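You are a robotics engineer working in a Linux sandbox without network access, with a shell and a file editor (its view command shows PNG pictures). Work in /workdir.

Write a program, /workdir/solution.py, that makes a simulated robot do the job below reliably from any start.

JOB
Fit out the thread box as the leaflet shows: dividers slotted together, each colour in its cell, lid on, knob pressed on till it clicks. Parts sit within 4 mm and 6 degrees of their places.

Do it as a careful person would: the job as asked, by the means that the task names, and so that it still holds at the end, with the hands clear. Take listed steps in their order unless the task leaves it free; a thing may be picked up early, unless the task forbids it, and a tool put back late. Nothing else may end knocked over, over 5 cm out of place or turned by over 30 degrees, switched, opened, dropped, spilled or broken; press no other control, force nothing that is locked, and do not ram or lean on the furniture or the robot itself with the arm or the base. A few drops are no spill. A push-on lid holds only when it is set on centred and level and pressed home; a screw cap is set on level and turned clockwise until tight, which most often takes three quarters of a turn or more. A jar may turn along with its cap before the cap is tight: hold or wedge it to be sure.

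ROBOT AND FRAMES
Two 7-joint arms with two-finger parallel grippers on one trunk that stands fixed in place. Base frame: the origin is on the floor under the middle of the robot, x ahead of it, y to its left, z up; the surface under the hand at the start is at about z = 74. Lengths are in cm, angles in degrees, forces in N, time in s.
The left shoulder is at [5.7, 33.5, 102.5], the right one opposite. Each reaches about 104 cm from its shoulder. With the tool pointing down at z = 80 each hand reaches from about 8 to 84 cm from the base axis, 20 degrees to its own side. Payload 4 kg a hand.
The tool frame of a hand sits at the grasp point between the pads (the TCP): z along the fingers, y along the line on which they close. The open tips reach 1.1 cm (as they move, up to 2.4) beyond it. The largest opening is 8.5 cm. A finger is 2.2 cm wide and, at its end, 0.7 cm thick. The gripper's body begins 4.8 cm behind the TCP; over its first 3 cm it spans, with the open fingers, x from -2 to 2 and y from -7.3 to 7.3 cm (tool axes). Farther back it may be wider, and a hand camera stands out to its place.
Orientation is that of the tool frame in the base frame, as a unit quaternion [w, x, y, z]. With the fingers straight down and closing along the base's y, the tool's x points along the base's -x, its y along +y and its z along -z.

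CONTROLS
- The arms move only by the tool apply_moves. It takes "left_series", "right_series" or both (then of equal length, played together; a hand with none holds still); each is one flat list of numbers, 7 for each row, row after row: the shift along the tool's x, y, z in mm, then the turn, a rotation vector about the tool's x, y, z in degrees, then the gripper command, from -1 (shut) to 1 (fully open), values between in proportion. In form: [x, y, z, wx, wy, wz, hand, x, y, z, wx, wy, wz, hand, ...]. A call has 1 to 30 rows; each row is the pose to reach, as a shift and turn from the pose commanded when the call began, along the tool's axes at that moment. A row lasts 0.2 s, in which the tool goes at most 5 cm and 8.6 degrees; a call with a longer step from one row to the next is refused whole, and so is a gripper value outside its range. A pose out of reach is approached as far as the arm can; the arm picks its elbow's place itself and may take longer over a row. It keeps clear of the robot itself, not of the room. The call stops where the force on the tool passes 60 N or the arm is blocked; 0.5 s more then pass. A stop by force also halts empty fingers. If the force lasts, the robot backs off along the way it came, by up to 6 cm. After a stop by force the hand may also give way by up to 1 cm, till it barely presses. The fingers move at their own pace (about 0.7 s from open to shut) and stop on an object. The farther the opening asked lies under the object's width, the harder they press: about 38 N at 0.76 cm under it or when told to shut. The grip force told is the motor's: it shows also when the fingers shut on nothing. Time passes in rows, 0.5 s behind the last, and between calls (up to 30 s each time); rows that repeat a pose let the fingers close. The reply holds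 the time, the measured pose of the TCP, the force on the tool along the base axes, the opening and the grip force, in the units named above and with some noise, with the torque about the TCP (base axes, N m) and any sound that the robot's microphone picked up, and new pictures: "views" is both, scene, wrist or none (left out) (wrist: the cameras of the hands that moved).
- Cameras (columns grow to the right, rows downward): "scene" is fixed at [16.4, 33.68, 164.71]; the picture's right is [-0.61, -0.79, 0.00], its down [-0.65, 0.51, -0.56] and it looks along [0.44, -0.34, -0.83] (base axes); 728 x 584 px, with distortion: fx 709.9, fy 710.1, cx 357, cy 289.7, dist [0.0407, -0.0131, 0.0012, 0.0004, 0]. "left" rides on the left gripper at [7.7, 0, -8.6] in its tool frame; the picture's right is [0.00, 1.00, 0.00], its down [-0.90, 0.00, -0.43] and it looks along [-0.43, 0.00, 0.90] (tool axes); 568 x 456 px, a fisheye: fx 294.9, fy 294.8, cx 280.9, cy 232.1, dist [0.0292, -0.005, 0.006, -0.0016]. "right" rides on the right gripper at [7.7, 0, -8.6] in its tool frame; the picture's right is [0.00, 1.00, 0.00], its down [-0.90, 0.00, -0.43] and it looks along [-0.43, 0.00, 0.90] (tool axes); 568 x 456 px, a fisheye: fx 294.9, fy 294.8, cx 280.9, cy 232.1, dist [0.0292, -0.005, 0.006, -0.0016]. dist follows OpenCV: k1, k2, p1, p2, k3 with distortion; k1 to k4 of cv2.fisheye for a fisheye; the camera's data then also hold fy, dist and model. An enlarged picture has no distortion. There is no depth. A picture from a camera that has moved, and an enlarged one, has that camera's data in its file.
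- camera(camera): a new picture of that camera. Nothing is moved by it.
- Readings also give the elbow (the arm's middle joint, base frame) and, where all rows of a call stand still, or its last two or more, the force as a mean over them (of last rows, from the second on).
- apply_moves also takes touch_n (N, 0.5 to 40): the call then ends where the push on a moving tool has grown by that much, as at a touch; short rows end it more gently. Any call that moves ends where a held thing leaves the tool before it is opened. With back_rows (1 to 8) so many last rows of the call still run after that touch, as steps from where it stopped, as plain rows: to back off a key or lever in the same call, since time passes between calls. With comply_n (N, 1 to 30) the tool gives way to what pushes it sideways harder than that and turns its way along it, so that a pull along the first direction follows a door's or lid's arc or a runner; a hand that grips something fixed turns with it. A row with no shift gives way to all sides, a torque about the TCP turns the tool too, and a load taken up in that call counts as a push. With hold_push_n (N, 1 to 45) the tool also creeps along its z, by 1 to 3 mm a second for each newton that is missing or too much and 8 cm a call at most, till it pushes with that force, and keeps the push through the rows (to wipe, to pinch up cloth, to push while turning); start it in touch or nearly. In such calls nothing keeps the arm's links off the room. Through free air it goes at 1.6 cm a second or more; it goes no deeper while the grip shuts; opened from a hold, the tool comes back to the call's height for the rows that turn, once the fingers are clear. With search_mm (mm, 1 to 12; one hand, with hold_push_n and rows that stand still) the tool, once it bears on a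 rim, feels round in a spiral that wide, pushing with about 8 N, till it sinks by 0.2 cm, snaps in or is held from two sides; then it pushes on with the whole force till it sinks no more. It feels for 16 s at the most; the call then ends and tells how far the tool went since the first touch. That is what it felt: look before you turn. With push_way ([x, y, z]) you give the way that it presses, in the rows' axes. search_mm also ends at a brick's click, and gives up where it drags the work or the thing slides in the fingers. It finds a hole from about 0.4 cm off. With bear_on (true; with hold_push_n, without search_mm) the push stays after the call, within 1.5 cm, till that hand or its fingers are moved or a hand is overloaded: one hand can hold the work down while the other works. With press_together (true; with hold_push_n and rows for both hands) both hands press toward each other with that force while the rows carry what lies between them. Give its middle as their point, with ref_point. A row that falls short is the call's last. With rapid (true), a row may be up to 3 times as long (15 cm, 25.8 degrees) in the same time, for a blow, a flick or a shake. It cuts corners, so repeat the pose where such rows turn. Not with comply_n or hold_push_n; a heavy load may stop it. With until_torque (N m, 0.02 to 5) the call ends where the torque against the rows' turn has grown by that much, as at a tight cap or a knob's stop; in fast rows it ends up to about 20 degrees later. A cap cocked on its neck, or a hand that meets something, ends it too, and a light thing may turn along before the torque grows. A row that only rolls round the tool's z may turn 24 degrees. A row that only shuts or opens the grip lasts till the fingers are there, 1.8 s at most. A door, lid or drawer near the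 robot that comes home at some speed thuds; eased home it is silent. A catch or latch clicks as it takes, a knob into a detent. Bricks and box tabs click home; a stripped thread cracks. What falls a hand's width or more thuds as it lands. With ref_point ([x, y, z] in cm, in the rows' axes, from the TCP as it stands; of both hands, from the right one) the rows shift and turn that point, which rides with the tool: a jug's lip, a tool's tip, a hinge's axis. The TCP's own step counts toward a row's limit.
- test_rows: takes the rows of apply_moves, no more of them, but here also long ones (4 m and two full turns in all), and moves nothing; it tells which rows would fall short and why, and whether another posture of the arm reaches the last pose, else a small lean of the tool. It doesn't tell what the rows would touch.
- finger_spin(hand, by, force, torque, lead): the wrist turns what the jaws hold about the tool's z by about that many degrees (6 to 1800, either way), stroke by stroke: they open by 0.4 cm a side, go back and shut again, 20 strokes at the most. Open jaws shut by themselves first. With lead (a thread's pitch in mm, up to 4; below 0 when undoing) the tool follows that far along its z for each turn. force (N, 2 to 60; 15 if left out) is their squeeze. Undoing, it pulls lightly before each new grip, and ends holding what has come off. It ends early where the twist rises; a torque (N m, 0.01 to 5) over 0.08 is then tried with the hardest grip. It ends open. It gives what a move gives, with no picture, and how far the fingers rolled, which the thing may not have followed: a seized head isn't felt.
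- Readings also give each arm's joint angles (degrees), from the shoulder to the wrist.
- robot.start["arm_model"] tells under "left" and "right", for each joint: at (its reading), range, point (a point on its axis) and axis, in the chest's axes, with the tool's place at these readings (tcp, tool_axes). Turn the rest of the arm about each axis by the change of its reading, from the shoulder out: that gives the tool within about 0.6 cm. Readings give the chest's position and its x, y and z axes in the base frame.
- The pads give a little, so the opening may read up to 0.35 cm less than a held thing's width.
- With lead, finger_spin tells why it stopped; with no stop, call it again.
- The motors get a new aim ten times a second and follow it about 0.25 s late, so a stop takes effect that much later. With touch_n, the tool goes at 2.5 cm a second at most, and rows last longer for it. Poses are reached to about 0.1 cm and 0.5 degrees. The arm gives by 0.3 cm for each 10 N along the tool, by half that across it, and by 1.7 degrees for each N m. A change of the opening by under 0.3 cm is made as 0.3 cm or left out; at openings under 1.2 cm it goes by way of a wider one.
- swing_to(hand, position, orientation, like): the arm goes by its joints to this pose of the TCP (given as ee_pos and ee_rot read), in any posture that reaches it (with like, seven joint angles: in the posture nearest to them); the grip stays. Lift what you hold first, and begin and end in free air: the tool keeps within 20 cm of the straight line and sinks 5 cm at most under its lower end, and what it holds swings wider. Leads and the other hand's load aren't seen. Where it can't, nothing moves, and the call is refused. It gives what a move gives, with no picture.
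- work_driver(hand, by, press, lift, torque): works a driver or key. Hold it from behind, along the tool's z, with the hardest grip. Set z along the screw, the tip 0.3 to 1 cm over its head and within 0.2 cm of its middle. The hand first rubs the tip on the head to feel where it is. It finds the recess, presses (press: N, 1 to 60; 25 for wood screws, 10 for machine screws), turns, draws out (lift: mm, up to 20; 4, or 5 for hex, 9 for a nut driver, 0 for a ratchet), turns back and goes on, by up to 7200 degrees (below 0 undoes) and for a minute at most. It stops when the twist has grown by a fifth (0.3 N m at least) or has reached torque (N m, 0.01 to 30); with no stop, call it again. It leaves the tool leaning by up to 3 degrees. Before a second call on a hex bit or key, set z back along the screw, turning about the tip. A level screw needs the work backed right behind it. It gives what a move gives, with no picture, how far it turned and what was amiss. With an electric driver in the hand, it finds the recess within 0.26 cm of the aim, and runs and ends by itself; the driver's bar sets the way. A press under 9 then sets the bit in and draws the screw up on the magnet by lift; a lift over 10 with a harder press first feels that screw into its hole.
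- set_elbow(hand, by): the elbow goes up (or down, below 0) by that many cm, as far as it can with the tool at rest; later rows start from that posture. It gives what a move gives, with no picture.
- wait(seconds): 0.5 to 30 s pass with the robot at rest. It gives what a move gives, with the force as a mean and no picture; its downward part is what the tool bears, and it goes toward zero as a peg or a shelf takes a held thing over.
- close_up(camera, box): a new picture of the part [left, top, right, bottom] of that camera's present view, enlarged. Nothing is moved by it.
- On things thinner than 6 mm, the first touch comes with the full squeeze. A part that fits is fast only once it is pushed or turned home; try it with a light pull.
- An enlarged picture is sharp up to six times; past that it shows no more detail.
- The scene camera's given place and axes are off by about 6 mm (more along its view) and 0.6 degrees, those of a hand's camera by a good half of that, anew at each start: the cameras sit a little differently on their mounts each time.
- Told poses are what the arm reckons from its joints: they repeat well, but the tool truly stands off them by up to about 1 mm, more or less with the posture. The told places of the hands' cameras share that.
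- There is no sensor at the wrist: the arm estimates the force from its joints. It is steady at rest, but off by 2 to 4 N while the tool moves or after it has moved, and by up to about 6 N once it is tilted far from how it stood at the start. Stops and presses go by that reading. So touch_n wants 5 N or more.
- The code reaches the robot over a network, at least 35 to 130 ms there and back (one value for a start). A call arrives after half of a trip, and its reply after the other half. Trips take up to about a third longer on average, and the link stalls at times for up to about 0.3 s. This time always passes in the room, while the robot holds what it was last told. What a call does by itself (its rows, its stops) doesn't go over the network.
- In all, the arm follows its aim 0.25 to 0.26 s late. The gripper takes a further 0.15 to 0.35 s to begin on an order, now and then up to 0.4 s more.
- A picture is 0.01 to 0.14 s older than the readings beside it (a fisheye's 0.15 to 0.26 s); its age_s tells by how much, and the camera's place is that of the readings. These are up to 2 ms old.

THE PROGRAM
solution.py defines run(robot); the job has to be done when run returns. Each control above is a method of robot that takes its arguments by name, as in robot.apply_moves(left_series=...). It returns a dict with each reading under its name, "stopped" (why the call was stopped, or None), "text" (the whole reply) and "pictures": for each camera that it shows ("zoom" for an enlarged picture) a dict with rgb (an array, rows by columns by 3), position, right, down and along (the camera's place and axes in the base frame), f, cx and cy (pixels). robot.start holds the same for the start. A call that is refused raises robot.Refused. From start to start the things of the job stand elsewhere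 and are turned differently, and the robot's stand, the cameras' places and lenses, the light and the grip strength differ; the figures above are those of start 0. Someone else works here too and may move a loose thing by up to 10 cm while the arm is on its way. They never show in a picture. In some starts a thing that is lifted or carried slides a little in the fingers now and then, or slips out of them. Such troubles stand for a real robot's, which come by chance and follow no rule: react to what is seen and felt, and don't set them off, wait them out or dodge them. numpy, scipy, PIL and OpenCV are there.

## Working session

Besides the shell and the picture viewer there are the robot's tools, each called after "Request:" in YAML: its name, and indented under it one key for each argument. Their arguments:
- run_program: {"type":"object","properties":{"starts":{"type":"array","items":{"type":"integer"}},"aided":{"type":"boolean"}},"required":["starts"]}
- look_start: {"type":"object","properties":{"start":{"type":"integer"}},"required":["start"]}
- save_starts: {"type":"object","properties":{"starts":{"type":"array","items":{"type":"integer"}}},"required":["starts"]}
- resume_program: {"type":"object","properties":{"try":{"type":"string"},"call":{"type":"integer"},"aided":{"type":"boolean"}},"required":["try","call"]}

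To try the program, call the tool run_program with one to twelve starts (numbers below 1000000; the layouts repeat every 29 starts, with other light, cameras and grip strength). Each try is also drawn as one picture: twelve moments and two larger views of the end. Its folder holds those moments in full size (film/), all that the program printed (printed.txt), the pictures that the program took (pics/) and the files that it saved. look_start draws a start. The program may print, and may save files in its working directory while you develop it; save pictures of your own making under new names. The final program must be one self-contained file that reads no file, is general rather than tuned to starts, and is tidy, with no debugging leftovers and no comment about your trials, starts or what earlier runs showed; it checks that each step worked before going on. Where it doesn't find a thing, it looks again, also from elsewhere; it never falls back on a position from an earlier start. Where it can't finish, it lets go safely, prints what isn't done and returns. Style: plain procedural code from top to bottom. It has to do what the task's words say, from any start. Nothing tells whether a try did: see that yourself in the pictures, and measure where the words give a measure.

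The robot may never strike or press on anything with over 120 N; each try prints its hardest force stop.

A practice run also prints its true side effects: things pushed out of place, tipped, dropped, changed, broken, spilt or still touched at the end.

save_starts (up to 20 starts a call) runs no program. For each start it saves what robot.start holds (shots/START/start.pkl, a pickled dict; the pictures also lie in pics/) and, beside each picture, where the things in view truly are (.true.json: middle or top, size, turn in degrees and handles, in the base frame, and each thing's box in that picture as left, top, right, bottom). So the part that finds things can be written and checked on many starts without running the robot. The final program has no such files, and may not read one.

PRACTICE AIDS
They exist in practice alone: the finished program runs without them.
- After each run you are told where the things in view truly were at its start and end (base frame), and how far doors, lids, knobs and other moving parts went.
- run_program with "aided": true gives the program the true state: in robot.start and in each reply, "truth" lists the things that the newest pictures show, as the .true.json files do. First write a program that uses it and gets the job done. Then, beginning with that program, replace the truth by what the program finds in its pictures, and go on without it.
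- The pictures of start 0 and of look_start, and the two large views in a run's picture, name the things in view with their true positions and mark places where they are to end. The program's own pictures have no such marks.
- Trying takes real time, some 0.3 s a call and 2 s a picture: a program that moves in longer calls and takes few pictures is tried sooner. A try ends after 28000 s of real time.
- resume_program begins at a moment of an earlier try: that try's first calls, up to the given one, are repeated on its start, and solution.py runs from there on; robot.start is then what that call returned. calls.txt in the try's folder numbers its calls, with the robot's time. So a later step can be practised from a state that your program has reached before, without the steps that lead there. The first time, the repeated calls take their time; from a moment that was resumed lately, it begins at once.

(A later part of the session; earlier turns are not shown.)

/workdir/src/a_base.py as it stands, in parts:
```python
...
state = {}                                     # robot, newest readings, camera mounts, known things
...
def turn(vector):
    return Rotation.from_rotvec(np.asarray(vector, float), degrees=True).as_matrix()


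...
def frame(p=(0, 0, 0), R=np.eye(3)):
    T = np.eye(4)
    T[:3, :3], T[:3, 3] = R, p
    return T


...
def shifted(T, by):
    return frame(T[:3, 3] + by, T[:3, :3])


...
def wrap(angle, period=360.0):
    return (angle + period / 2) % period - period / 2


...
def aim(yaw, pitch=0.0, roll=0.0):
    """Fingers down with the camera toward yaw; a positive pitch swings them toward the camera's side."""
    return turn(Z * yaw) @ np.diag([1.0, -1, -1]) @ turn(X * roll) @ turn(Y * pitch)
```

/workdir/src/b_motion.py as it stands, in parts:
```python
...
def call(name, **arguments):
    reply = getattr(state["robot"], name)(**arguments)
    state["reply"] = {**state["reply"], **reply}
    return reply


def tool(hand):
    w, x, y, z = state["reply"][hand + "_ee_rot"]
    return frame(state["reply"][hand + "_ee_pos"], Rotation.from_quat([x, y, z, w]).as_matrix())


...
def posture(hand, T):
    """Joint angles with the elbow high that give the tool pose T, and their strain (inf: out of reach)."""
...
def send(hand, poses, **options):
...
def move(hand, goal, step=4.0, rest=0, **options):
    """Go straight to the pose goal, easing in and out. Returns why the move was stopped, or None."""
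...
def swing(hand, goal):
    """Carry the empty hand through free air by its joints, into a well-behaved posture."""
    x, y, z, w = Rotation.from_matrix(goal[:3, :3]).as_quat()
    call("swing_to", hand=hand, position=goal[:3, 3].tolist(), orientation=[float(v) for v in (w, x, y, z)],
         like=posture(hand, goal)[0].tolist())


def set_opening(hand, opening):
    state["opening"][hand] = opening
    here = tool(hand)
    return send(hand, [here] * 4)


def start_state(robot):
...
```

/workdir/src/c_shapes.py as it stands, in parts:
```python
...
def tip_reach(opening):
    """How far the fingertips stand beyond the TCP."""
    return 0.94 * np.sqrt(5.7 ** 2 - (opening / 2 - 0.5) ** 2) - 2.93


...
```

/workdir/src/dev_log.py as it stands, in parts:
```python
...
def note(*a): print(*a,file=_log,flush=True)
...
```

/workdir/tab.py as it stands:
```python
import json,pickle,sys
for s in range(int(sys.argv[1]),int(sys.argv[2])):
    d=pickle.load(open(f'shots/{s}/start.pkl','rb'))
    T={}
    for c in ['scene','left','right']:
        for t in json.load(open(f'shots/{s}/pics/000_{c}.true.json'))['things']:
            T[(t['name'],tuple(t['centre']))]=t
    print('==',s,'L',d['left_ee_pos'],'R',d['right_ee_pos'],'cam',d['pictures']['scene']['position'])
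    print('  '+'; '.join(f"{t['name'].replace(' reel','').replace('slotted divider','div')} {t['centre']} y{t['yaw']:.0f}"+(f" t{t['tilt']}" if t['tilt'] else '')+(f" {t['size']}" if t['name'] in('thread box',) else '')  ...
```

```bash
cd /workdir; cat src/c_shapes.py src/d_vision.py src/dev_log.py src/t_survey.py src/t_mech.py; cat tr.sh dv.py
```

```text
# ---------------------------------------------------------------- shapes
# A solid is (pose, half sizes, is_cylinder); an edge sample is a point followed by its direction.

def block(middle, half):
    return frame(middle), np.array(half, float), False


def drum(radius, low, high):
    return frame((0, 0, (low + high) / 2)), np.array([radius, radius, (high - low) / 2]), True


def link(a, b, half_width, half_thickness):
    a, b = np.array(a, float), np.array(b, float)
    along = unit(b - a)
    axes = np.stack([X, np.cross(along, X), along], 1)
    return frame((a + b) / 2, axes), np.array([half_width, half_thickness, np.linalg.norm(b - a) / 2 + 0.6]), False


def line(a, b, spacing=0.5):
    a, b = np.array(a, float), np.array(b, float)
    count = max(1, round(np.linalg.norm(b - a) / spacing))
    shares = (np.arange(count)[:, None] + 0.5) / count
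    return np.hstack([a + shares * (b - a), np.tile(unit(b - a), (count, 1))])


def outline(corners, spacing=0.5):
    return np.vstack([line(a, b, spacing) for a, b in zip(corners, np.roll(corners, -1, 0))])


def square(half, z, spacing=0.6):
    return outline([(half, half, z), (-half, half, z), (-half, -half, z), (half, -half, z)], spacing)


def circle(radius, z, count=32):
    a = np.linspace(0, 2 * np.pi, count, endpoint=False)
    return np.stack([radius * np.cos(a), radius * np.sin(a), z + 0 * a, -np.sin(a), np.cos(a), 0 * a], 1)


def tip_reach(opening):
    """How far the fingertips stand beyond the TCP."""
    return 0.94 * np.sqrt(5.7 ** 2 - (opening / 2 - 0.5) ** 2) - 2.93


def hand_solids(opening):
    tip, half = tip_reach(opening), opening / 2
    solids = [block((0, 0, -6), (2, 3, 1.3)), drum(4.1, -16, -7), drum(4.3, -34, -16), block((-4.4, 0, -10.4), (1.3, 2, 2.2)),
              block((8.2, 0, -10.4), (1.9, 1.5, 1.3)), block((5.7, 0, -15), (2.4, 4.8, 2.8))]
    for s in (1, -1):
        solids += [block((0, s * (half + 0.35), tip - 1.88), (1.1, 0.35, 1.88)),
                   block((0, s * (half + 1.05), tip - 2.6), (0.73, 0.35, 1.95)),
                   link((0, s * 1.3, -8), (0, s * (half + 0.8), tip - 4.8), 2.0, 0.7),
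                   link((0, s * (half + 1), tip - 4.9), (0, s * (half + 2.7), tip - 5.1), 0.75, 0.6),
                   link((0, s * (half + 2.7), tip - 5.1), (0, s * (6.1 + 0.08 * opening), -6.6 - 0.28 * opening), 0.75, 0.65)]
    return solids


def placed(solids, T):
    return [(T @ pose, half, is_cylinder) for pose, half, is_cylinder in solids]


def distance_to(solids, points):
    """Signed distance from each point to the nearest solid."""
    nearest = np.full(points.shape[:-1], 99.0)
    for pose, half, is_cylinder in solids:
        out = abs(carry(inverse(pose), points))
        if is_cylinder:
            out[..., 0], out[..., 1] = np.hypot(out[..., 0], out[..., 1]), -9
        out -= half
        nearest = np.minimum(nearest, np.linalg.norm(np.maximum(out, 0), axis=-1) + np.minimum(out.max(-1), 0))
    return nearest


def hidden(solids, eye, points, margin):
    """Which points the solids, grown by margin, hide from the eye."""
    hit = np.zeros(len(points), bool)
    with np.errstate(all="ignore"):
        for pose, half, is_cylinder in solids:
            back, half = inverse(pose), half + margin
            a = carry(back, points)
            d = carry(back, eye) - a
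            near, far = -half / abs(d) - a / d, half / abs(d) - a / d
            if is_cylinder:
                dd, ad = (d[:, :2] ** 2).sum(1), (a * d)[:, :2].sum(1)
                root = np.sqrt(ad ** 2 - dd * ((a[:, :2] ** 2).sum(1) - half[0] ** 2))
                near[:, :2], far[:, :2] = ((-ad - root) / dd)[:, None], ((root - ad) / dd)[:, None]
            hit |= np.maximum(near.max(1), 0) < np.minimum(far.min(1), 1)
    return hit


# ---------------------------------------------------------------- pictures

def picture_from(data, hand):
    """A picture with its camera's data, and the hand's pose and opening when it was taken."""
    told = frame(data["position"], np.stack([data["right"], data["down"], data["along"]], 1))
    return dict(hand=hand, told=told, tool=tool(hand), opening=gap(hand), rgb=data["rgb"].astype(np.float32),
                focal=np.array([data["f"], data.get("fy", data["f"])]), middle=np.array([data["cx"], data["cy"]]),
                fisheye=data["dist"] if data.get("model") == "fisheye" else None)


def camera_pose(picture):
    return picture["told"] @ state["mount"][picture["hand"]]


def lens(picture, points):
    """Pixel places of points given in the camera's frame."""
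    depth = np.maximum(points[..., 2:], 1e-3)
    if picture["fisheye"] is None:
        return points[..., :2] / depth * picture["focal"] + picture["middle"]
    off = np.linalg.norm(points[..., :2], axis=-1, keepdims=True) + 1e-9
    angle = np.arctan2(off, depth)
    bent = angle * np.polyval([*picture["fisheye"][::-1], 1], angle ** 2)
    return points[..., :2] * bent / off * picture["focal"] + picture["middle"]


def project(picture, points):
    return lens(picture, carry(inverse(camera_pose(picture)), points))


def inside(picture, pixels, border=4):
    height, width = picture["rgb"].shape[:2]
    within = (pixels > border).all(-1) & (pixels < [width - 1 - border, height - 1 - border]).all(-1)
    if picture["fisheye"] is not None:
        within &= np.linalg.norm((pixels - picture["middle"]) / picture["focal"], axis=-1) < 1.05
    return within


def sample(image, pixels):
    flat = np.atleast_3d(pixels).astype(np.float32) if pixels.ndim == 3 else pixels[None].astype(np.float32)
    values = cv2.remap(image, flat[..., 0], flat[..., 1], cv2.INTER_LINEAR, borderMode=cv2.BORDER_REPLICATE)
    return values if pixels.ndim == 3 else values[0]


def seen(picture, points, solids):
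    """Which points the picture shows, given the hand in front of it and these solids."""
    eye = camera_pose(picture)[:3, 3]
    fingers = [solid for solid in hand_solids(picture["opening"]) if solid[0][0, 3] < 5]
    return (inside(picture, project(picture, points)) & ~hidden(solids, eye, points, -0.03)
            & ~hidden(placed(fingers, picture["tool"]), eye, points, 0.2))


def across(picture, edges):
    """Pixel places of edge samples, and the unit normals of the edges there."""
    pixels = project(picture, edges[..., :3])
    along = unit(project(picture, edges[..., :3] + 0.02 * edges[..., 3:]) - pixels)
    return pixels, np.stack([-along[..., 1], along[..., 0]], -1)


def nearest_edges(picture, pixels, normals, reach):
    """For each sample: the offset along its normal to the likeliest edge, and how clear that edge is (0 to 1)."""
    offsets = np.arange(-reach - 1.5, reach + 1.6, 0.5)
    spots = pixels[:, None] + offsets[:, None] * normals[:, None]
    along = np.stack([normals[:, 1], -normals[:, 0]], -1)[:, None]
    colours = sum(sample(picture["rgb"], spots + k * along) for k in (-1.5, -0.5, 0.5, 1.5)) / 4
    slope = np.linalg.norm(colours[:, 3:] + colours[:, 2:-1] - colours[:, 1:-2] - colours[:, :-3], axis=-1) / 2
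    offsets = offsets[:-3] + 0.75
    contrast = slope / (colours.mean((1, 2))[:, None] + 40)
    peak = (slope[:, 1:-1] >= slope[:, :-2]) & (slope[:, 1:-1] > slope[:, 2:])
    merit = peak * np.sqrt(contrast[:, 1:-1]) * np.exp(-(offsets[1:-1] / reach) ** 2)
    rows, best = np.arange(len(pixels)), merit.argmax(1) + 1
    before, at, after = slope[rows, best - 1], slope[rows, best], slope[rows, best + 1]
    fine = np.clip(0.25 * (after - before) / (2 * at - before - after + 1e-6), -0.25, 0.25)
    clear = contrast[rows, best] ** 2
    return offsets[best] + fine, peak.any(1) * clear / (clear + 0.06 ** 2)


import sys as _sys, pickle as _pickle
_log=open('trace.txt','w'); _call=call; _n=[0]; _pics=[]
def note(*a): print(*a,file=_log,flush=True)
def call(name,**kw):
    r=_call(name,**kw); _n[0]+=1
    if name in('camera','close_up'): note(f'#{_n[0]} {name}'); return r
    hand=kw.get('hand') or ('left' if 'left_series' in kw else 'right' if 'right_series' in kw else state.get('_h','left')); state['_h']=hand
    T=tool(hand); f=_sys._getframe(1); st=[]
    while f and len(st)<6:
        if f.f_code.co_name not in('send','<module>','_run_code','_run_module_as_main'): st.append(f.f_code.co_name)
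        f=f.f_back
    o={k:v for k,v in kw.items() if k not in('left_series','right_series','position','orientation','like','hand')}
    note(f"#{_n[0]} t{r['time_s']} {'<'.join(st[:4])} {hand[0]} n{len(kw.get(hand+'_series',[]))//7} {o} p{r[hand+'_ee_pos']} yaw{heading(np.cross(Z,T[:3,1])):.1f} lean{angle_between(T[:3,2],-Z):.1f} F{r[hand+'_ft_force']} g{gap(hand)}/{r[hand+'_grasp_force']} q{[round(v) for v in r[hand+'_joint angles']]}", r['stopped'] or '', ' '.join(l for l in r['text'].split('\n') if l and not l.startswith(('time_s','left','right','chest','stopped'))))
    return r

import pickle,time
LENS=frame((7.7,0,-8.6),np.array([[0,1,0],[-0.9023,0,-0.431],[-0.431,0,0.9023]]).T)
def view_pose(R,target,dist):
    return frame(np.array(target,float)-dist*R@LENS[:3,2]-R@LENS[:3,3],R)
def run(robot):
    start_state(robot); log=[]; t0=time.time()
    truth={}
    for hand in ('right','left'):
        s=SIDE[hand]
        swing(hand,frame((36,44*s,106),aim(0)))
    for hand in ('left','right'):
        s=SIDE[hand]
        for yaw,pitch,c,dist in [(0,20,(60,26*s,76),42),(85,0,(60,20*s,76),35),(140,-5,(62,18*s,76),32),(-85,0,(60,20*s,76),35),(-20*s,25,(63,12*s,76),32)]:
            T=view_pose(aim(yaw*s if abs(yaw)>30 else yaw,pitch),c,dist)
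            q,c_=posture(hand,T)
            swing(hand,T); st=move(hand,T,rest=2,views='wrist')
            r=state['reply']
            print(hand,np.round(T[:3,3]),np.round(q),np.round(r[hand+'_joint angles']),round(c_,2),np.round(tool(hand)[:3,3]-T[:3,3],2),st) if robot.start['left_ee_pos'][0]==53.69 else None
            log.append(dict(hand=hand,pic=r['pictures'][hand],gap=gap(hand),tool=tool(hand),truth=r.get('truth')))
        swing(hand,frame((36,44*s,106),aim(0)))
    pickle.dump(log,open('log.pkl','wb')); print(time.time()-t0)
def tr(name,r=None):
    r=r or state['reply']
    return [(t['centre'],t['yaw'],t['tilt']) for t in r.get('truth',[]) if name in t['name']]
def snap(name,hand):
    r=call('camera',camera=hand); note('   TRUTH',name,tr(name,r))
def run(robot):
    start_state(robot)
    T={t['name']:t for t in robot.start['truth']}
    D=sorted([t['centre'] for t in robot.start['truth'] if 'div' in t['name']])
    B=frame(np.array(T['thread box']['centre'])-Z*2.8,turn(Z*T['thread box']['yaw']))
    swing('right',frame((34,-30,106),aim(0)))
    h='left'
    def at(tipP,R,op): return frame(np.array(tipP)-R[:,2]*tip_reach(op),R)
    swing(h,frame((60,30,100),aim(0)))
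    for i,d in enumerate(D):
        # a lean across the divider only as far as the reach needs it
        for roll in range(0,30,2):
            R=turn(Y*-roll)@aim(-90 if i<2 else 90); G=at(np.array(d)+Z*0.3,R,0.4)
            if posture(h,shifted(G,Z*6))[1]<1.5: break
        note('roll',roll)
        set_opening(h,2.0); move(h,shifted(G,Z*8)); move(h,shifted(G,-G[:3,2]*3),rest=2); snap('div',h)
        move(h,G,step=.5,touch_n=10); set_opening(h,0); call('wait',seconds=.5); snap('div',h)
        move(h,shifted(tool(h),Z*2),step=.3); snap('div',h); move(h,shifted(tool(h),Z*6)); snap('div',h)
        off=[(0,2.7,0),(0,-2.7,0),(2.7,0,0),(-2.7,0,0)][i]; yw=T['thread box']['yaw']+(0 if i<2 else 90)
        best=min([(posture(h,at(carry(B,off)+Z*(3.7+6),aim(yw+a,p),.4))[1]+abs(p)/30,a,p) for a in(0,180) for p in range(-25,31,5)])
        note('best',best)
        G=at(carry(B,off)+Z*3.7,aim(yw+best[1],0),.4); G=at(carry(B,off)+Z*3.7,aim(yw+best[1],0),.4)
        move(h,shifted(G,Z*10)); move(h,shifted(G,Z*4.5),rest=2); snap('div',h)
        move(h,shifted(G,-Z*.3),step=.3,touch_n=12); call('wait',seconds=.5); set_opening(h,1.6); move(h,shifted(tool(h),Z*8),rest=1); snap('div',h)
    swing(h,frame((34,32,106),aim(0)))
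    h='right'; l=np.array(T['window lid']['centre']); peg=l+Z*(3.6-.62)
    G=at(peg,aim(0),.5); swing(h,shifted(G,Z*12)); set_opening(h,2.0); move(h,shifted(G,Z*2),rest=2); move(h,G,step=.3,touch_n=6); set_opening(h,0); snap('lid',h)
    move(h,shifted(tool(h),Z*8),step=1.5); call('wait',seconds=1); snap('lid',h)
    G=at(B[:3,3]+Z*(1.6+7.2-.62),aim(wrap(T['thread box']['yaw']-T['window lid']['yaw'],90)),.5)
    move(h,shifted(G,Z*7),step=2); move(h,shifted(G,Z*4.6),rest=2); snap('lid',h)
    move(h,shifted(G,-Z*.3),step=.3,touch_n=10); call('wait',seconds=.5); set_opening(h,2); move(h,shifted(tool(h),Z*8)); snap('lid',h)
    lid=np.array(tr('window lid')[0][0])
    k=np.array(T['lid knob']['centre']); G=at(k-Z*.1,aim(0),2.4); set_opening(h,4.5); move(h,shifted(G,Z*14)); move(h,shifted(G,Z*2),rest=2);move(h,G,step=.5,touch_n=8); set_opening(h,0); snap('knob',h)
    move(h,shifted(G,Z*14)); G=at(lid+Z*(2.9+1.0),aim(0),2.4); move(h,shifted(G,Z*4)); move(h,shifted(G,Z*1.2),rest=2);move(h,shifted(G,Z*1.2),rest=2); snap('knob',h)
    move(h,shifted(G,-Z*.3),step=.15,touch_n=6); snap('knob',h)
    send(h,[tool(h)]*10,hold_push_n=25); snap('knob',h)
    set_opening(h,4.5); move(h,shifted(tool(h),Z*8)); snap('knob',h)
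#!/bin/bash
R=${1:-$(ls -d runs/* | tail -1)}
grep -v '^#[0-9]* camera\|^#[0-9]* close_up' $R/trace.txt | sed 's/; the commanded pose[^;]*\(got\|one\)//; s/<run//; s/stopped in row \([0-9]*\) ([a-z]* hand): the force on the tool changed by as much as was asked/TOUCH\1/; s/ {}//'
import sys,pickle,json,glob,cv2,numpy as np
from mont import mont
def loadsrc(*names):
    g={}
    exec(compile(''.join(open(f'src/{n}.py').read() for n in names),'src_all','exec'),g); return g
```

```bash
cd /workdir; python tab.py 0 29 2>&1 | head -80; cat mv.py mont.py; ls runs/008_start0 runs/008_start0/pics | head -40
```

```text
== 0 L [53.69, 27.58, 101.43] R [43.7, -14.54, 107.16] cam [ 16.4   33.68 164.71]
  thread box [63.0, -8.0, 76.8] y-74 [19.0, 19.0, 5.6]; div [69.9, 23.2, 76.4] y-90; div [73.7, 23.2, 76.4] y-90; div [77.5, 23.2, 76.4] y-90 t180; div [81.3, 23.2, 76.4] y-90 t180; red [53.2, 9.4, 77.5] y-90; orange [59.6, 25.8, 77.5] y0; yellow [55.0, 34.3, 77.5] y-169; green [55.6, -38.0, 77.5] y-174; blue [65.3, 34.0, 77.5] y-30; purple [54.6, -28.1, 77.5] y-119; pink [63.3, 19.9, 77.5] y-90; white [54.5, 18.1, 77.5] y87; black [52.5, 27.4, 77.5] y43; window lid [69.7, -36.3, 78.2] y-86; lid knob [51.7, -47.2, 75.7] y43
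== 1 L [48.94, 23.62, 99.82] R [41.44, -19.87, 107.9] cam [  6.31  77.49 232.15]
  thread box [67.2, -9.8, 76.8] y-8 [19.0, 19.0, 5.6]; div [69.9, 18.2, 76.4] y-90; div [73.7, 18.2, 76.4] y-90; div [77.5, 18.2, 76.4] y-90 t180; div [81.3, 18.2, 76.4] y-90 t180; red [59.7, 7.2, 77.5] y-77; orange [63.3, 28.2, 77.5] y-90; yellow [55.5, 22.3, 77.5] y-31; green [62.3, -38.2, 77.5] y-123; blue [53.1, 7.5, 77.5] y88; purple [60.9, -46.8, 77.5] y-34; pink [47.6, 15.3, 75.7] y90 t90; white [55.3, 28.4, 77.5] y39; black [63.3, 21.6, 77.5] y-90; window lid [78.4, -44.6, 78.2] y114; lid knob [48.6, -48.9, 75.1] y-6
== 2 L [52.84, 38.85, 99.26] R [45.31, -7.93, 103.68] cam [ 17.3   68.35 143.37]
  thread box [72.1, 5.7, 76.8] y-94 [19.0, 19.0, 5.6]; div [74.9, 33.2, 76.4] y-90; div [78.7, 33.2, 76.4] y-90; div [82.5, 33.2, 76.4] y-90 t180; div [86.3, 33.2, 76.4] y-90 t180; red [60.7, 34.4, 77.5] y-134; orange [68.3, 43.2, 77.5] y-90; yellow [58.8, 41.9, 77.5] y-155; green [64.5, -14.3, 77.5] y-114; blue [63.5, 22.9, 77.5] y135; purple [59.0, -42.2, 75.7] y175 t90; pink [68.3, 29.9, 77.5] y-90; white [52.3, 26.6, 75.7] y96 t90; black [68.3, 36.6, 77.5] y-90; window lid [75.0, -32.5, 78.2] y81; lid knob [59.3, -13.7, 75.7] y-27
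== 3 L [51.74, 35.4, 106.32] R [37.49, -2.89, 100.31] cam [ 30.44  71.26 156.09]
  thread box [70.9, 9.5, 76.8] y169 [19.0, 19.0, 5.6]; div [74.9, 38.2, 76.4] y-90; div [78.7, 38.2, 76.4] y-90; div [82.5, 38.2, 76.4] y-90 t180; div [86.3, 38.2, 76.4] y-90 t180; red [60.8, 41.6, 77.5] y-90; orange [66.5, 49.0, 77.5] y35; yellow [59.2, 50.1, 77.5] y-117; green [59.5, -34.1, 76.9] y-112; blue [68.2, 26.0, 77.5] y-52; purple [48.8, -30.1, 75.7] y-88 t91; pink [69.9, 38.5, 77.5] y171; white [62.1, 34.5, 77.5] y-74; black [61.9, 25.9, 77.5] y84; window lid [74.5, -26.9, 78.2] y-96; lid knob [60.5, -23.8, 75.7] y26
== 4 L [49.25, 41.45, 101.7] R [37.54, -2.78, 103.57] cam [ 36.68  11.51 181.55]
  thread box [64.1, 10.6, 76.8] y-10 [19.0, 19.0, 5.6]; div [64.9, 38.2, 76.4] y-90; div [68.7, 38.2, 76.4] y-90; div [72.5, 38.2, 76.4] y-90 t180; div [76.3, 38.2, 76.4] y-90 t180; red [42.5, 40.9, 75.7] y-91 t90; orange [58.3, 48.2, 77.5] y-90; yellow [52.8, 41.8, 77.5] y179; green [51.3, -14.8, 77.5] y-90; blue [48.3, 28.0, 77.5] y83; purple [51.3, -7.8, 77.5] y-90; pink [59.0, 39.4, 77.5] y77; white [50.8, 34.9, 77.5] y-90; black [54.8, 27.5, 77.5] y-40; window lid [65.8, -13.2, 78.2] y8; lid knob [56.5, -26.2, 75.7] y19
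== 5 L [50.15, 37.69, 103.38] R [45.31, -7.68, 105.62] cam [ 16.47 -35.19 214.49]
  thread box [64.2, -1.6, 76.8] y-92 [19.0, 19.0, 5.6]; div [64.9, 28.2, 76.4] y-90; div [68.7, 28.2, 76.4] y-90; div [72.5, 28.2, 76.4] y-90 t180; div [76.3, 28.2, 76.4] y-90 t180; red [51.6, 31.3, 77.5] y86; orange [56.6, 38.6, 77.5] y65; yellow [42.9, 38.6, 75.7] y85 t90; green [51.1, -47.0, 75.7] y-1 t90; blue [53.4, 15.9, 77.5] y-140; purple [54.8, -28.3, 77.5] y98; pink [54.2, 25.3, 77.5] y-159; white [47.8, 23.6, 77.5] y-13; black [58.3, 31.5, 77.5] y-90; window lid [72.3, -33.4, 78.2] y79; lid knob [50.0, -26.9, 75.7] y-117
== 6 L [52.72, 37.31, 108.64] R [52.11, -15.47, 98.82] cam [-20.41  75.31 166.53]
  thread box [65.0, -4.4, 76.8] y-87 [19.0, 19.0, 5.6]; div [64.9, 23.2, 76.4] y-90; div [68.7, 23.2, 76.4] y-90; div [72.5, 23.2, 76.4] y-90 t180; div [76.3, 23.2, 76.4] y-90 t180; red [50.8, 26.5, 77.5] y-90; orange [58.3, 33.2, 77.5] y-90; yellow [50.8, 33.2, 77.5] y-90; green [47.9, -53.2, 75.7] y175 t90; blue [58.4, 18.0, 77.5] y7; purple [49.1, -22.4, 77.5] y81; pink [51.7, 9.6, 77.5] y-90; white [48.0, 16.7, 77.5] y-172; black [59.5, 24.0, 77.5] y119; window lid [69.2, -43.3, 78.1] y171 t2; lid knob [49.4, -33.4, 75.7] y136
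== 7 L [48.64, 24.23, 102.56] R [49.86, -21.71, 100.8] cam [ 26.04 -34.2  217.05]
  thread box [69.4, -4.7, 76.8] y100 [19.0, 19.0, 5.6]; div [69.9, 23.2, 76.4] y-90; div [73.7, 23.2, 76.4] y-90; div [77.5, 23.2, 76.4] y-90 t180; div [81.3, 23.2, 76.4] y-90 t180; red [53.9, 13.5, 77.5] y-93; orange [63.3, 33.2, 77.5] y-90; yellow [55.8, 33.2, 77.5] y-90; green [59.8, -24.7, 77.5] y-150; blue [61.7, 10.8, 77.5] y0; purple [60.0, -40.1, 77.5] y113; pink [63.3, 17.8, 77.5] y-33; white [54.8, 23.5, 77.5] y10; black [61.6, 24.7, 77.5] y56; window lid [74.9, -38.8, 78.2] y-170; lid knob [53.8, -48.0, 75.1] y164 t60
== 8 L [53.02, 33.49, 101.65] R [50.42, -20.12, 105.16] cam [ 13.37  42.98 166.42]
  thread box [70.0, 0.7, 76.8] y-85 [19.0, 19.0, 5.6]; div [69.9, 28.2, 76.4] y-90; div [73.7, 28.2, 76.4] y-90; div [77.5, 28.2, 76.4] y-90 t180; div [81.3, 28.2, 76.4] y-90 t180; red [56.1, 28.1, 77.5] y164; orange [55.6, 16.0, 77.5] y7; yellow [53.8, 38.3, 77.5] y152; green [46.9, -42.9, 76.9] y-2; blue [63.3, 18.2, 77.5] y-90; purple [57.6, -29.1, 77.5] y-177; pink [64.8, 24.8, 77.5] y145; white [55.8, 22.3, 77.5] y-21; black [63.3, 31.5, 77.5] y-90; window lid [74.1, -35.9, 78.2] y115; lid knob [56.2, -40.2, 75.7] y-65
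== 9 L [51.43, 43.0, 105.44] R [44.92, -9.68, 107.86] cam [  5.53  -1.9  216.4 ]
  thread box [66.5, 5.2, 76.8] y97 [19.0, 19.0, 5.6]; div [64.9, 33.2, 76.4] y-90; div [68.7, 33.2, 76.4] y-90; div [72.5, 33.2, 76.4] y-90 t180; div [76.3, 33.2, 76.4] y-90 t180; red [50.0, 39.4, 77.5] y-87; orange [57.3, 19.3, 77.5] y86; yellow [55.7, 43.6, 77.5] y129; green [50.2, -16.6, 77.5] y-38; blue [49.1, 20.0, 77.5] y168; purple [55.6, -40.5, 75.7] y4 t90; pink [58.3, 29.9, 77.5] y-90; white [50.7, 26.7, 77.5] y120; black [58.3, 36.5, 77.5] y-90; window lid [72.4, -29.9, 78.2] y74 t3; lid knob [54.1, -23.7, 75.7] y-173
== 10 L [46.78, 27.82, 104.97] R [37.39, -4.25, 107.89] cam [ 35.15  67.41 163.58]
  thread box [66.2, 3.7, 76.8] y-169 [19.0, 19.0, 5.6]; div [64.9, 33.2, 76.4] y-90; div [68.7, 33.2, 76.4] y-90; div [72.5, 33.2, 76.4] y-90 t180; div [76.3, 33.2, 76.4] y-90 t180; red [50.8, 42.4, 77.5] y0; orange [48.3, 22.0, 77.5] y-77; yellow [59.1, 45.0, 77.5] y-170; green [56.2, -16.3, 77.5] y-139; blue [55.6, 19.9, 77.5] y-162; purple [41.2, -34.9, 76.9] y157; pink [59.3, 27.3, 77.5] y148; white [51.9, 33.9, 77.5] y-22; black [58.3, 36.6, 77.5] y-90; window lid [72.8, -28.3, 78.2] y-178; lid knob [50.2, -24.0, 75.7] y151
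== 11 L [43.1, 33.14, 108.94] R [45.12, -9.17, 108.49] cam [ 37.39 -13.01 182.74]
  thread box [65.5, 6.6, 76.8] y-93 [19.0, 19.0, 5.6]; div [69.9, 33.2, 76.4] y-90; div [73.7, 33.2, 76.4] y-90; div [77.5, 33.2, 76.4] y-90 t180; div [81.3, 33.2, 76.4] y-90 t180; red [55.8, 36.5, 77.5] y-90; orange [63.6, 39.8, 77.5] y42; yellow [55.8, 43.2, 77.5] y-90; green [56.3, -34.0, 77.5] y-76; blue [64.3, 20.3, 77.5] y-59; purple [57.4, -10.5, 77.5] y104; pink [57.1, 29.1, 77.5] y28; white [54.3, 22.8, 77.5] y-98; black [64.2, 33.7, 77.5] y108; window lid [73.3, -25.6, 78.2] y-96; lid knob [54.3, -21.9, 75.7] y91
== 12 L [41.96, 18.81, 108.87] R [43.53, -14.79, 107.23] cam [  6.01  87.46 161.36]
  thread box [64.7, -7.5, 76.8] y-91 [19.0, 19.0, 5.6]; div [69.9, 23.2, 76.4] y-90; div [73.7, 23.2, 76.4] y-90; div [77.5, 23.2, 76.4] y-90 t180; div [81.3, 23.2, 76.4] y-90 t180; red [54.4, 27.8, 77.5] y-8; orange [63.3, 33.2, 77.5] y-90; yellow [55.0, 33.9, 77.5] y138; green [59.7, -34.6, 77.5] y175; blue [64.9, 17.9, 77.5] y-112; purple [54.3, -23.7, 77.5] y165; pink [64.2, 6.0, 76.9] y20; white [52.9, 12.3, 77.5] y75; black [55.3, 21.6, 77.5] y106; window lid [73.1, -34.1, 78.2] y-90; lid knob [49.0, -49.6, 75.1] y161
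== 13 L [51.8, 40.98, 103.22] R [37.45, -4.06, 104.23] cam [ 15.82 126.55 138.83]
  thread box [61.2, 9.3, 76.8] y102 [19.0, 19.0, 5.6]; div [64.9, 38.2, 76.4] y-90; div [68.7, 38.2, 76.4] y-90; div [72.5, 38.2, 76.4] y-90 t180; div [76.3, 38.2, 76.4] y-90 t180; red [50.8, 41.5, 77.5] y-90; orange [59.8, 49.8, 77.5] y-177; yellow [50.8, 48.2, 77.5] y-90; green [51.5, -31.3, 77.5] y90; blue [58.3, 28.2, 77.5] y-90; purple [49.7, -8.0, 77.5] y-109; pink [52.1, 28.5, 77.5] y53; white [50.8, 34.9, 77.5] y-90; black [60.0, 42.0, 77.5] y175; window lid [72.5, -24.9, 78.1] y-80 t2; lid knob [55.4, -15.5, 75.7] y-21
== 14 L [46.9, 27.45, 107.87] R [44.71, -10.82, 104.37] cam [ 37.03  85.23 110.3 ]
  thread box [68.5, -5.4, 76.8] y80 [19.0, 19.0, 5.6]; div [69.9, 23.2, 76.4] y-90; div [73.7, 23.2, 76.4] y-90; div [77.5, 23.2, 76.4] y-90 t180; div [81.3, 23.2, 76.4] y-90 t180; red [46.8, 24.5, 75.7] y-95 t90; orange [62.3, 33.4, 77.5] y-53; yellow [55.8, 33.2, 77.5] y-90; green [60.6, -46.1, 77.5] y36; blue [62.1, 10.5, 77.5] y129; purple [55.7, -27.5, 77.5] y-60; pink [63.3, 19.9, 77.5] y-90; white [55.6, 15.7, 77.5] y41; black [63.3, 26.5, 77.5] y-90; window lid [74.6, -42.3, 78.2] y-86 t3; lid knob [55.1, -42.9, 75.7] y-176
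== 15 L [46.85, 27.52, 101.81] R [44.06, -13.1, 107.95] cam [  2.48 122.26 202.22]
  thread box [64.7, -0.2, 76.8] y-8 [19.0, 19.0, 5.6]; div [64.9, 28.2, 76.4] y-90; div [68.7, 28.2, 76.4] y-90; div [72.5, 28.2, 76.4] y-90 t180; div [76.3, 28.2, 76.4] y-90 t180; red [47.9, 30.9, 77.5] y72; orange [59.5, 17.4, 77.5] y4; yellow [59.6, 39.6, 77.5] y-34; green [50.3, -28.4, 77.5] y132; blue [53.2, 15.0, 77.5] y58; purple [53.2, -19.8, 77.5] y38; pink [58.3, 24.9, 77.5] y-90; white [50.8, 24.9, 77.5] y-90; black [58.3, 31.6, 77.5] y-90; window lid [73.7, -33.5, 78.2] y-76; lid knob [49.8, -37.1, 75.7] y96
== 16 L [44.39, 31.39, 104.14] R [53.5, -9.58, 99.26] cam [ 34.88  59.7  165.46]
  thread box [62.7, 5.1, 76.8] y-91 [19.0, 19.0, 5.6]; div [64.9, 33.2, 76.4] y-90; div [68.7, 33.2, 76.4] y-90; div [72.5, 33.2, 76.4] y-90 t180; div [76.3, 33.2, 76.4] y-90 t180; red [51.0, 34.8, 77.5] y9; orange [59.2, 42.8, 77.5] y59; yellow [50.8, 43.2, 77.5] y-90; green [51.3, -19.8, 77.5] y-90; blue [58.9, 16.7, 77.2] y19 t42; purple [49.9, -31.2, 77.5] y-169; pink [58.3, 29.9, 77.5] y-90; white [50.5, 22.8, 77.5] y-79; black [58.3, 36.6, 77.5] y-90; window lid [65.2, -30.0, 78.2] y7; lid knob [35.3, -34.8, 75.1] y-50
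== 17 L [54.3, 40.87, 99.39] R [37.47, -3.12, 106.14] cam [ 44.11   7.72 188.11]
  thread box [68.2, 8.0, 76.8] y-176 [19.0, 19.0, 5.6]; div [73.9, 35.8, 76.4] y-92; div [77.7, 35.7, 76.4] y-92; div [81.5, 35.5, 76.4] y-92 t180; div [85.3, 35.4, 76.4] y-92 t180; red [57.0, 39.3, 77.5] y-57; orange [67.6, 46.0, 77.5] y-92; yellow [61.1, 48.1, 77.5] y93; green [61.4, -25.0, 77.5] y173; blue [64.2, 32.3, 77.5] y-109; purple [65.6, -17.9, 77.5] y-76; pink [60.7, 25.5, 77.5] y-74; white [58.0, 33.1, 77.5] y-122; black [67.4, 39.4, 77.5] y-92; window lid [80.9, -23.1, 78.2] y-15; lid knob [55.9, -31.6, 75.1] y-33
== 18 L [50.02, 45.46, 101.31] R [45.69, -5.65, 99.35] cam [  1.67  65.45 139.37]
  thread box [68.3, 3.2, 76.8] y-88 [19.0, 19.0, 5.6]; div [69.9, 33.2, 76.4] y-90; div [73.7, 33.2, 76.4] y-90; div [77.5, 33.2, 76.4] y-90 t180; div [81.3, 33.2, 76.4] y-90 t180; red [54.2, 40.4, 77.5] y161; orange [65.0, 45.0, 77.5] y-68; yellow [52.9, 16.8, 76.9] y-88; green [55.8, -31.5, 77.5] y-143; blue [62.2, 19.9, 77.5] y-131; purple [54.5, -19.6, 77.5] y-45; pink [65.3, 28.3, 77.5] y34; white [52.8, 28.1, 77.5] y151; black [64.6, 37.6, 77.5] y-91; window lid [69.8, -26.3, 78.2] y86; lid knob [60.8, -12.0, 75.7] y68
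== 19 L [50.96, 18.8, 104.61] R [43.92, -13.74, 106.72] cam [ 38.97  45.6  167.04]
  thread box [72.0, -6.3, 76.8] y-87 [19.0, 19.0, 5.6]; div [74.9, 23.2, 76.4] y-90; div [78.7, 23.2, 76.4] y-90; div [82.5, 23.2, 76.4] y-90 t180; div [86.3, 23.2, 76.4] y-90 t180; red [58.6, 26.3, 77.5] y-44; orange [67.9, 28.6, 77.5] y-127; yellow [69.7, 18.9, 77.5] y59; green [60.3, -37.3, 77.5] y-109; blue [61.7, 11.7, 77.5] y156; purple [62.4, -22.9, 77.5] y160; pink [62.3, 18.4, 77.5] y-57; white [52.3, 20.0, 75.7] y-90 t91; black [68.3, 12.7, 77.5] y-107; window lid [77.6, -40.6, 78.2] y178; lid knob [61.9, -46.4, 75.7] y177
== 20 L [43.78, 32.21, 106.94] R [44.55, -11.36, 107.78] cam [ 23.94  75.72 190.45]
  thread box [68.8, 5.2, 76.8] y-90 [19.0, 19.0, 5.6]; div [69.9, 33.2, 76.4] y-90; div [73.7, 33.2, 76.4] y-90; div [77.5, 33.2, 76.4] y-90 t180; div [81.3, 33.2, 76.4] y-90 t180; red [55.8, 36.5, 77.5] y-90; orange [58.5, 43.5, 77.5] y-54; yellow [62.5, 26.4, 77.5] y116; green [55.2, -33.2, 77.5] y-84; blue [61.0, 16.7, 77.2] y-76 t41; purple [54.4, -16.5, 77.5] y119; pink [52.7, 16.2, 76.9] y43; white [55.8, 26.3, 77.5] y-2; black [65.2, 39.0, 77.5] y99; window lid [69.9, -21.1, 78.2] y-87; lid knob [55.1, -24.6, 75.7] y-57
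== 21 L [50.64, 19.58, 99.4] R [51.16, -18.35, 103.53] cam [ 29.6   90.83 172.85]
  thread box [66.0, -8.1, 76.8] y96 [19.0, 19.0, 5.6]; div [74.9, 23.2, 76.4] y-90; div [78.7, 23.2, 76.4] y-90; div [82.5, 23.2, 76.4] y-90 t180; div [86.3, 23.2, 76.4] y-90 t180; red [60.8, 26.5, 77.5] y-90; orange [52.4, 17.5, 75.7] y90 t90; yellow [60.8, 33.2, 77.5] y-90; green [59.1, -47.8, 77.5] y163; blue [67.9, 6.2, 75.7] y175 t90; purple [61.6, -27.0, 77.5] y93; pink [69.3, 19.2, 77.5] y-75; white [62.3, 9.9, 77.5] y-156; black [68.3, 26.5, 77.5] y-90; window lid [78.2, -43.8, 78.2] y-43; lid knob [60.6, -37.1, 75.7] y46
== 22 L [42.02, 18.71, 107.58] R [51.19, -18.25, 99.43] cam [ 41.59  66.15 147.  ]
  thread box [69.9, -5.9, 76.8] y-5 [19.0, 19.0, 5.6]; div [69.9, 23.2, 76.4] y-90; div [73.7, 23.2, 76.4] y-90; div [77.5, 23.2, 76.4] y-90 t180; div [81.3, 23.2, 76.4] y-90 t180; red [47.4, 23.9, 75.7] y-86 t91; orange [63.3, 33.2, 77.5] y-90; yellow [57.0, 17.0, 77.5] y98; green [55.1, -33.7, 77.5] y-143; blue [53.3, 9.5, 77.5] y-135; purple [56.3, -22.8, 77.5] y-90; pink [63.3, 19.9, 77.5] y-90; white [63.0, 10.7, 77.5] y142; black [63.3, 26.5, 77.5] y-90; window lid [72.2, -27.7, 78.2] y0; lid knob [59.6, -39.0, 75.7] y-155
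== 23 L [53.03, 30.11, 101.72] R [50.42, -20.23, 101.16] cam [ 21.47  -5.56 179.82]
  thread box [67.1, -7.8, 76.8] y-90 [19.0, 19.0, 5.6]; div [64.9, 23.2, 76.4] y-90; div [68.7, 23.2, 76.4] y-90; div [72.5, 23.2, 76.4] y-90 t180; div [76.3, 23.2, 76.4] y-90 t180; red [49.8, 27.0, 77.5] y135; orange [52.5, 34.8, 77.5] y33; yellow [50.7, 6.5, 76.9] y9; green [51.4, -20.8, 77.5] y-70; blue [54.2, 5.3, 75.7] y-15 t91; purple [45.9, -45.9, 77.5] y67; pink [58.3, 19.9, 77.5] y-90; white [48.2, 20.6, 77.5] y178; black [58.3, 26.6, 77.5] y-90; window lid [66.2, -34.8, 78.2] y-94; lid knob [52.2, -36.0, 75.7] y14
== 24 L [49.01, 23.48, 104.89] R [53.48, -9.59, 100.96] cam [ 25.42  68.76 150.96]
  thread box [63.9, -1.4, 76.8] y-85 [19.0, 19.0, 5.6]; div [64.9, 28.2, 76.4] y-90; div [68.7, 28.2, 76.4] y-90; div [72.5, 28.2, 76.4] y-90 t180; div [76.3, 28.2, 76.4] y-90 t180; red [50.8, 31.5, 77.5] y-90; orange [52.2, 38.3, 77.5] y177; yellow [42.5, 38.0, 75.7] y-93 t90; green [49.5, -31.9, 77.5] y-48; blue [47.9, 22.5, 77.5] y-165; purple [50.9, -17.7, 77.5] y61; pink [54.3, 23.0, 77.5] y-139; white [48.2, 12.5, 76.9] y-118; black [58.3, 31.5, 77.5] y-90; window lid [66.4, -35.7, 78.2] y89; lid knob [47.6, -42.1, 75.7] y-25
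== 25 L [52.18, 44.39, 99.02] R [44.5, -11.67, 105.68] cam [ 11.9   71.47 148.33]
  thread box [58.7, 1.4, 76.8] y173 [19.0, 19.0, 5.6]; div [64.9, 28.2, 76.4] y-90; div [68.7, 28.2, 76.4] y-90; div [72.5, 28.2, 76.4] y-90 t180; div [76.3, 28.2, 76.4] y-90 t180; red [50.8, 31.5, 77.5] y-90; orange [54.8, 38.1, 77.5] y147; yellow [57.7, 16.1, 77.5] y-149; green [52.3, -18.8, 77.5] y-98; blue [48.4, 18.1, 77.5] y33; purple [48.8, -40.2, 77.5] y24; pink [59.9, 22.1, 77.5] y-66; white [50.8, 24.9, 77.5] y-90; black [42.9, 37.2, 75.7] y92 t90; window lid [72.5, -34.8, 78.2] y-112; lid knob [51.9, -29.2, 75.7] y-80
== 26 L [45.22, 30.17, 109.12] R [44.62, -10.98, 109.45] cam [  7.65  74.65 140.64]
  thread box [63.7, 4.9, 76.8] y-1 [19.0, 19.0, 5.6]; div [64.9, 33.2, 76.4] y-90; div [68.7, 33.2, 76.4] y-90; div [72.5, 33.2, 76.4] y-90 t180; div [76.3, 33.2, 76.4] y-90 t180; red [43.3, 32.7, 75.7] y89 t90; orange [58.3, 43.2, 77.5] y-90; yellow [49.6, 38.7, 77.5] y-6; green [49.8, -15.3, 77.5] y165; blue [58.3, 23.2, 77.5] y-90; purple [50.8, -35.0, 77.5] y16; pink [56.4, 30.3, 77.5] y-23; white [48.0, 25.8, 77.5] y89; black [58.3, 36.5, 77.5] y-90; window lid [71.6, -30.5, 78.2] y102 t3; lid knob [55.4, -26.0, 75.7] y-133
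== 27 L [45.26, 30.03, 103.24] R [45.19, -8.96, 103.84] cam [ 24.34  79.34 186.09]
  thread box [61.2, 0.9, 76.8] y-179 [19.0, 19.0, 5.6]; div [64.9, 28.2, 76.4] y-90; div [68.7, 28.2, 76.4] y-90; div [72.5, 28.2, 76.4] y-90 t180; div [76.3, 28.2, 76.4] y-90 t180; red [42.3, 31.2, 75.7] y-93 t90; orange [58.3, 38.2, 77.5] y-90; yellow [48.8, 38.3, 77.5] y-17; green [42.4, -40.1, 75.7] y-90 t90; blue [58.2, 14.9, 77.5] y-164; purple [49.5, -17.1, 77.5] y-179; pink [57.0, 23.2, 77.5] y-91; white [49.7, 19.1, 77.5] y-7; black [58.2, 29.7, 77.5] y111; window lid [68.1, -28.1, 78.2] y-90; lid knob [54.7, -47.0, 75.1] y-151 t180
== 28 L [35.76, 69.91, 100.64] R [52.74, -13.03, 99.73] cam [ 31.96  86.77 167.51]
  thread box [70.0, -5.7, 76.8] y-89 [19.0, 19.0, 5.6]; div [69.9, 28.2, 76.4] y-90; div [73.7, 28.2, 76.4] y-90; div [77.5, 28.2, 76.4] y-90 t180; div [81.3, 28.2, 76.4] y-90 t180; red [56.5, 17.7, 77.5] y162; orange [63.3, 38.2, 77.5] y-90; yellow [55.8, 38.2, 77.5] y-90; green [55.6, -28.3, 77.5] y-91; blue [62.5, 19.3, 77.5] y-132; purple [60.2, -20.2, 77.5] y-136; pink [58.1, 8.5, 76.9] y-26; white [64.9, 27.3, 77.5] y144; black [58.7, 32.6, 77.5] y50; window lid [74.2, -40.9, 78.2] y-146; lid knob [58.7, -39.5, 75.7] y124
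import sys,cv2
from mont import mont
cols=int(sys.argv[1]); sc=float(sys.argv[2])
cv2.imwrite('view/m.png',mont([cv2.imread(f) for f in sys.argv[3:]],cols,sc))
import sys,pickle,cv2,numpy as np
def mont(ims,cols,scale=1.0):
    h=max(i.shape[0] for i in ims); w=max(i.shape[1] for i in ims)
    rows=(len(ims)+cols-1)//cols
    M=np.zeros((rows*h,cols*w,3),np.uint8)
    for k,i in enumerate(ims):
        M[k//cols*h:k//cols*h+i.shape[0],k%cols*w:k%cols*w+i.shape[1]]=i
    if scale!=1: M=cv2.resize(M,None,fx=scale,fy=scale,interpolation=cv2.INTER_AREA if scale<1 else cv2.INTER_CUBIC)
    return M
if __name__=='__main__':
    cam=sys.argv[1]; ims=[]
    for s in range(int(sys.argv[2]),int(sys.argv[3])):
        im=pickle.load(open(f'shots/{s}/start.pkl','rb'))['pictures'][cam]['rgb'][:,:,::-1].copy()
        cv2.putText(im,str(s),(5,30),0,1,(0,255,255),2); ims.append(im)
    cv2.imwrite('view/m.png',mont(ims,4,float(sys.argv[4])))
runs/008_start0:
calls.txt
film
film.png
log.pkl
pics
printed.txt
solution.py

runs/008_start0/pics:
000_left.json
000_left.png
000_right.json
000_right.png
000_scene.json
000_scene.png
006_left.json
006_left.png
009_left.json
009_left.png
012_left.json
012_left.png
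015_left.json
015_left.png
018_left.json
018_left.png
022_right.json
022_right.png
025_right.json
025_right.png
028_right.json
028_right.png
031_right.json
031_right.png
034_right.json
034_right.png
```

View /workdir/start0/pics/000_scene.png

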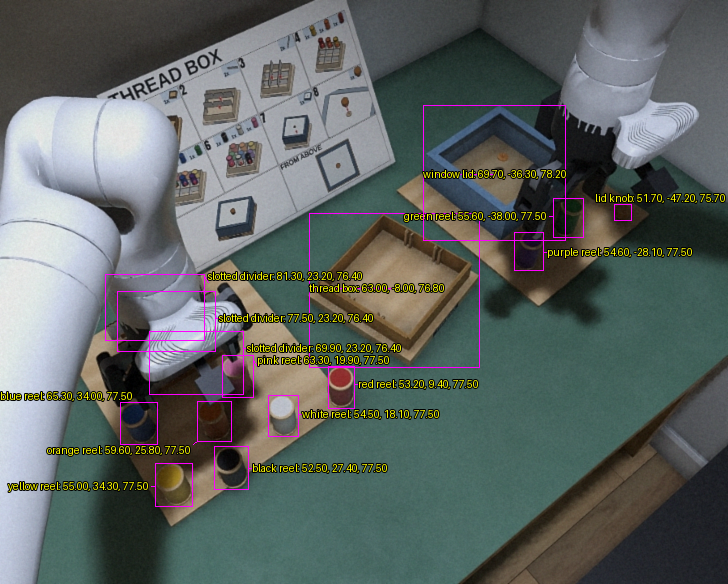

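```bash
cd /workdir; cat > src/t_mech2.py <<'EOF'
def tr(name,r=None):
    r=r or state['reply']
    return [(t['centre'],t['yaw'],t['tilt']) for t in r.get('truth',[]) if name in t['name']]
def snap(name,hand):
    r=call('camera',camera=hand); note('   TRUTH',name,tr(name,r)); return tr(name,r)
def run(robot):
    start_state(robot)
    T={t['name']:t for t in robot.start['truth']}
    B=frame(np.array(T['thread box']['centre'])-Z*2.8,turn(Z*T['thread box']['yaw']))
    swing('left',frame((34,32,106),aim(0)))
    def at(tipP,R,op): return frame(np.array(tipP)-R[:,2]*tip_reach(op),R)
    h='right'; l=np.array(T['window lid']['centre']); peg=l+Z*(3.6-.62)
    for p in range(0,30,2):
        G=at(peg+Z*.03*p/3,aim(0,p),.5)
        if posture(h,shifted(G,Z*7))[1]<2: break
    note('pitch',p)
    swing(h,shifted(G,Z*7-X*6)); set_opening(h,2.0); move(h,shifted(G,Z*2),rest=2,views='wrist'); move(h,G,step=.3,touch_n=6); set_opening(h,0); snap('lid',h)
    move(h,shifted(tool(h),Z*7),step=1.5); call('wait',seconds=1); snap('lid',h); call('camera',camera='scene')
    G=at(B[:3,3]+Z*(1.6+7.2-.62+.01*p),aim(wrap(T['thread box']['yaw']-T['window lid']['yaw'],90),p),.5)
    move(h,shifted(G,Z*7),step=2); move(h,shifted(G,Z*4.6),rest=2); snap('lid',h); call('camera',camera='scene')
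    move(h,shifted(G,-Z*.5),step=.3,touch_n=10); call('wait',seconds=.5); set_opening(h,2); move(h,shifted(tool(h),Z*8)); 
    lid=np.array(snap('window lid',h)[0][0])
    k=np.array(T['lid knob']['centre']); G=at(k-Z*.1,aim(0),2.4); set_opening(h,4.5); move(h,shifted(G,Z*14)); move(h,shifted(G,Z*2),rest=2);move(h,G,step=.5,touch_n=8); set_opening(h,0); snap('knob',h)
    move(h,shifted(G,Z*14)); G=at(lid+Z*(2.9+1.0),aim(0),2.4); move(h,shifted(G,Z*4)); move(h,shifted(G,Z*1.2),rest=2);move(h,shifted(G,Z*1.2),rest=2); snap('knob',h)
    move(h,shifted(G,-Z*.3),step=.15,touch_n=6); snap('knob',h)
    send(h,[tool(h)]*10,hold_push_n=25); snap('knob',h)
    send(h,[tool(h)]*10,hold_push_n=25); snap('knob',h)
    set_opening(h,4.5); move(h,shifted(tool(h),Z*8)); snap('knob',h)
EOF
cat src/a_base.py src/b_motion.py src/c_shapes.py src/dev_log.py src/t_mech2.py > solution.py
```

```text
(no output)
```

Request:
run_program:
  starts: [0]
  aided: true

```text
start 0: the program ran to its end; ended at 75 s after 40 calls; force stops 0; side effects: none; picture: runs/014_start0/film.png
truly, at the start (base frame, cm): thread box middle [63.0, -8.0, 76.8], turned -74.0 degrees; slotted divider middle [69.9, 23.2, 76.4], turned -90.0 degrees; slotted divider middle [73.7, 23.2, 76.4], turned -90.0 degrees; slotted divider middle [77.5, 23.2, 76.4], turned -90.0 degrees; slotted divider middle [81.3, 23.2, 76.4], turned -90.0 degrees; red reel middle [53.2, 9.4, 77.5], turned -90.0 degrees; orange reel middle [59.6, 25.8, 77.5], turned 0.0 degrees; yellow reel middle [55.0, 34.3, 77.5], turned -169.0 degrees; green reel middle [55.6, -38.0, 77.5], turned -174.0 degrees; blue reel middle [65.3, 34.0, 77.5], turned -30.0 degrees; purple reel middle [54.6, -28.1, 77.5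], turned -119.0 degrees; pink reel middle [63.3, 19.9, 77.5], turned -90.0 degrees; white reel middle [54.5, 18.1, 77.5], turned 87.0 degrees; black reel middle [52.5, 27.4, 77.5], turned 43.0 degrees; window lid middle [69.7, -36.3, 78.2], turned -86.0 degrees; lid knob middle [51.7, -47.2, 75.7], turned 43.0 degrees
truly, at the end (base frame, cm): thread box middle [63.0, -8.0, 76.8], turned -74.0 degrees; slotted divider middle [69.9, 23.2, 76.4], turned -90.0 degrees; slotted divider middle [73.7, 23.2, 76.4], turned -90.0 degrees; slotted divider middle [77.5, 23.2, 76.4], turned -90.0 degrees; slotted divider middle [81.3, 23.2, 76.4], turned -90.0 degrees; red reel middle [53.2, 9.4, 77.5], turned -90.0 degrees; orange reel middle [59.6, 25.8, 77.5], turned 0.0 degrees; yellow reel middle [55.0, 34.3, 77.5], turned -169.0 degrees; green reel middle [55.6, -38.0, 77.5], turned -174.0 degrees; blue reel middle [65.3, 34.0, 77.5], turned -30.0 degrees; purple reel middle [54.6, -28.1, 77.5], turned -119.0 degrees; pink reel middle [63.3, 19.9, 77.5], turned -90.0 degrees; white reel middle [54.5, 18.1, 77.5], turned 87.0 degrees; black reel middle [52.5, 27.4, 77.5], turned 43.0 degrees; window lid middle [63.0, -7.9, 79.6], turned -73.0 degrees; lid knob middle [60.6, -45.2, 75.7], turned 37.0 degrees
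```

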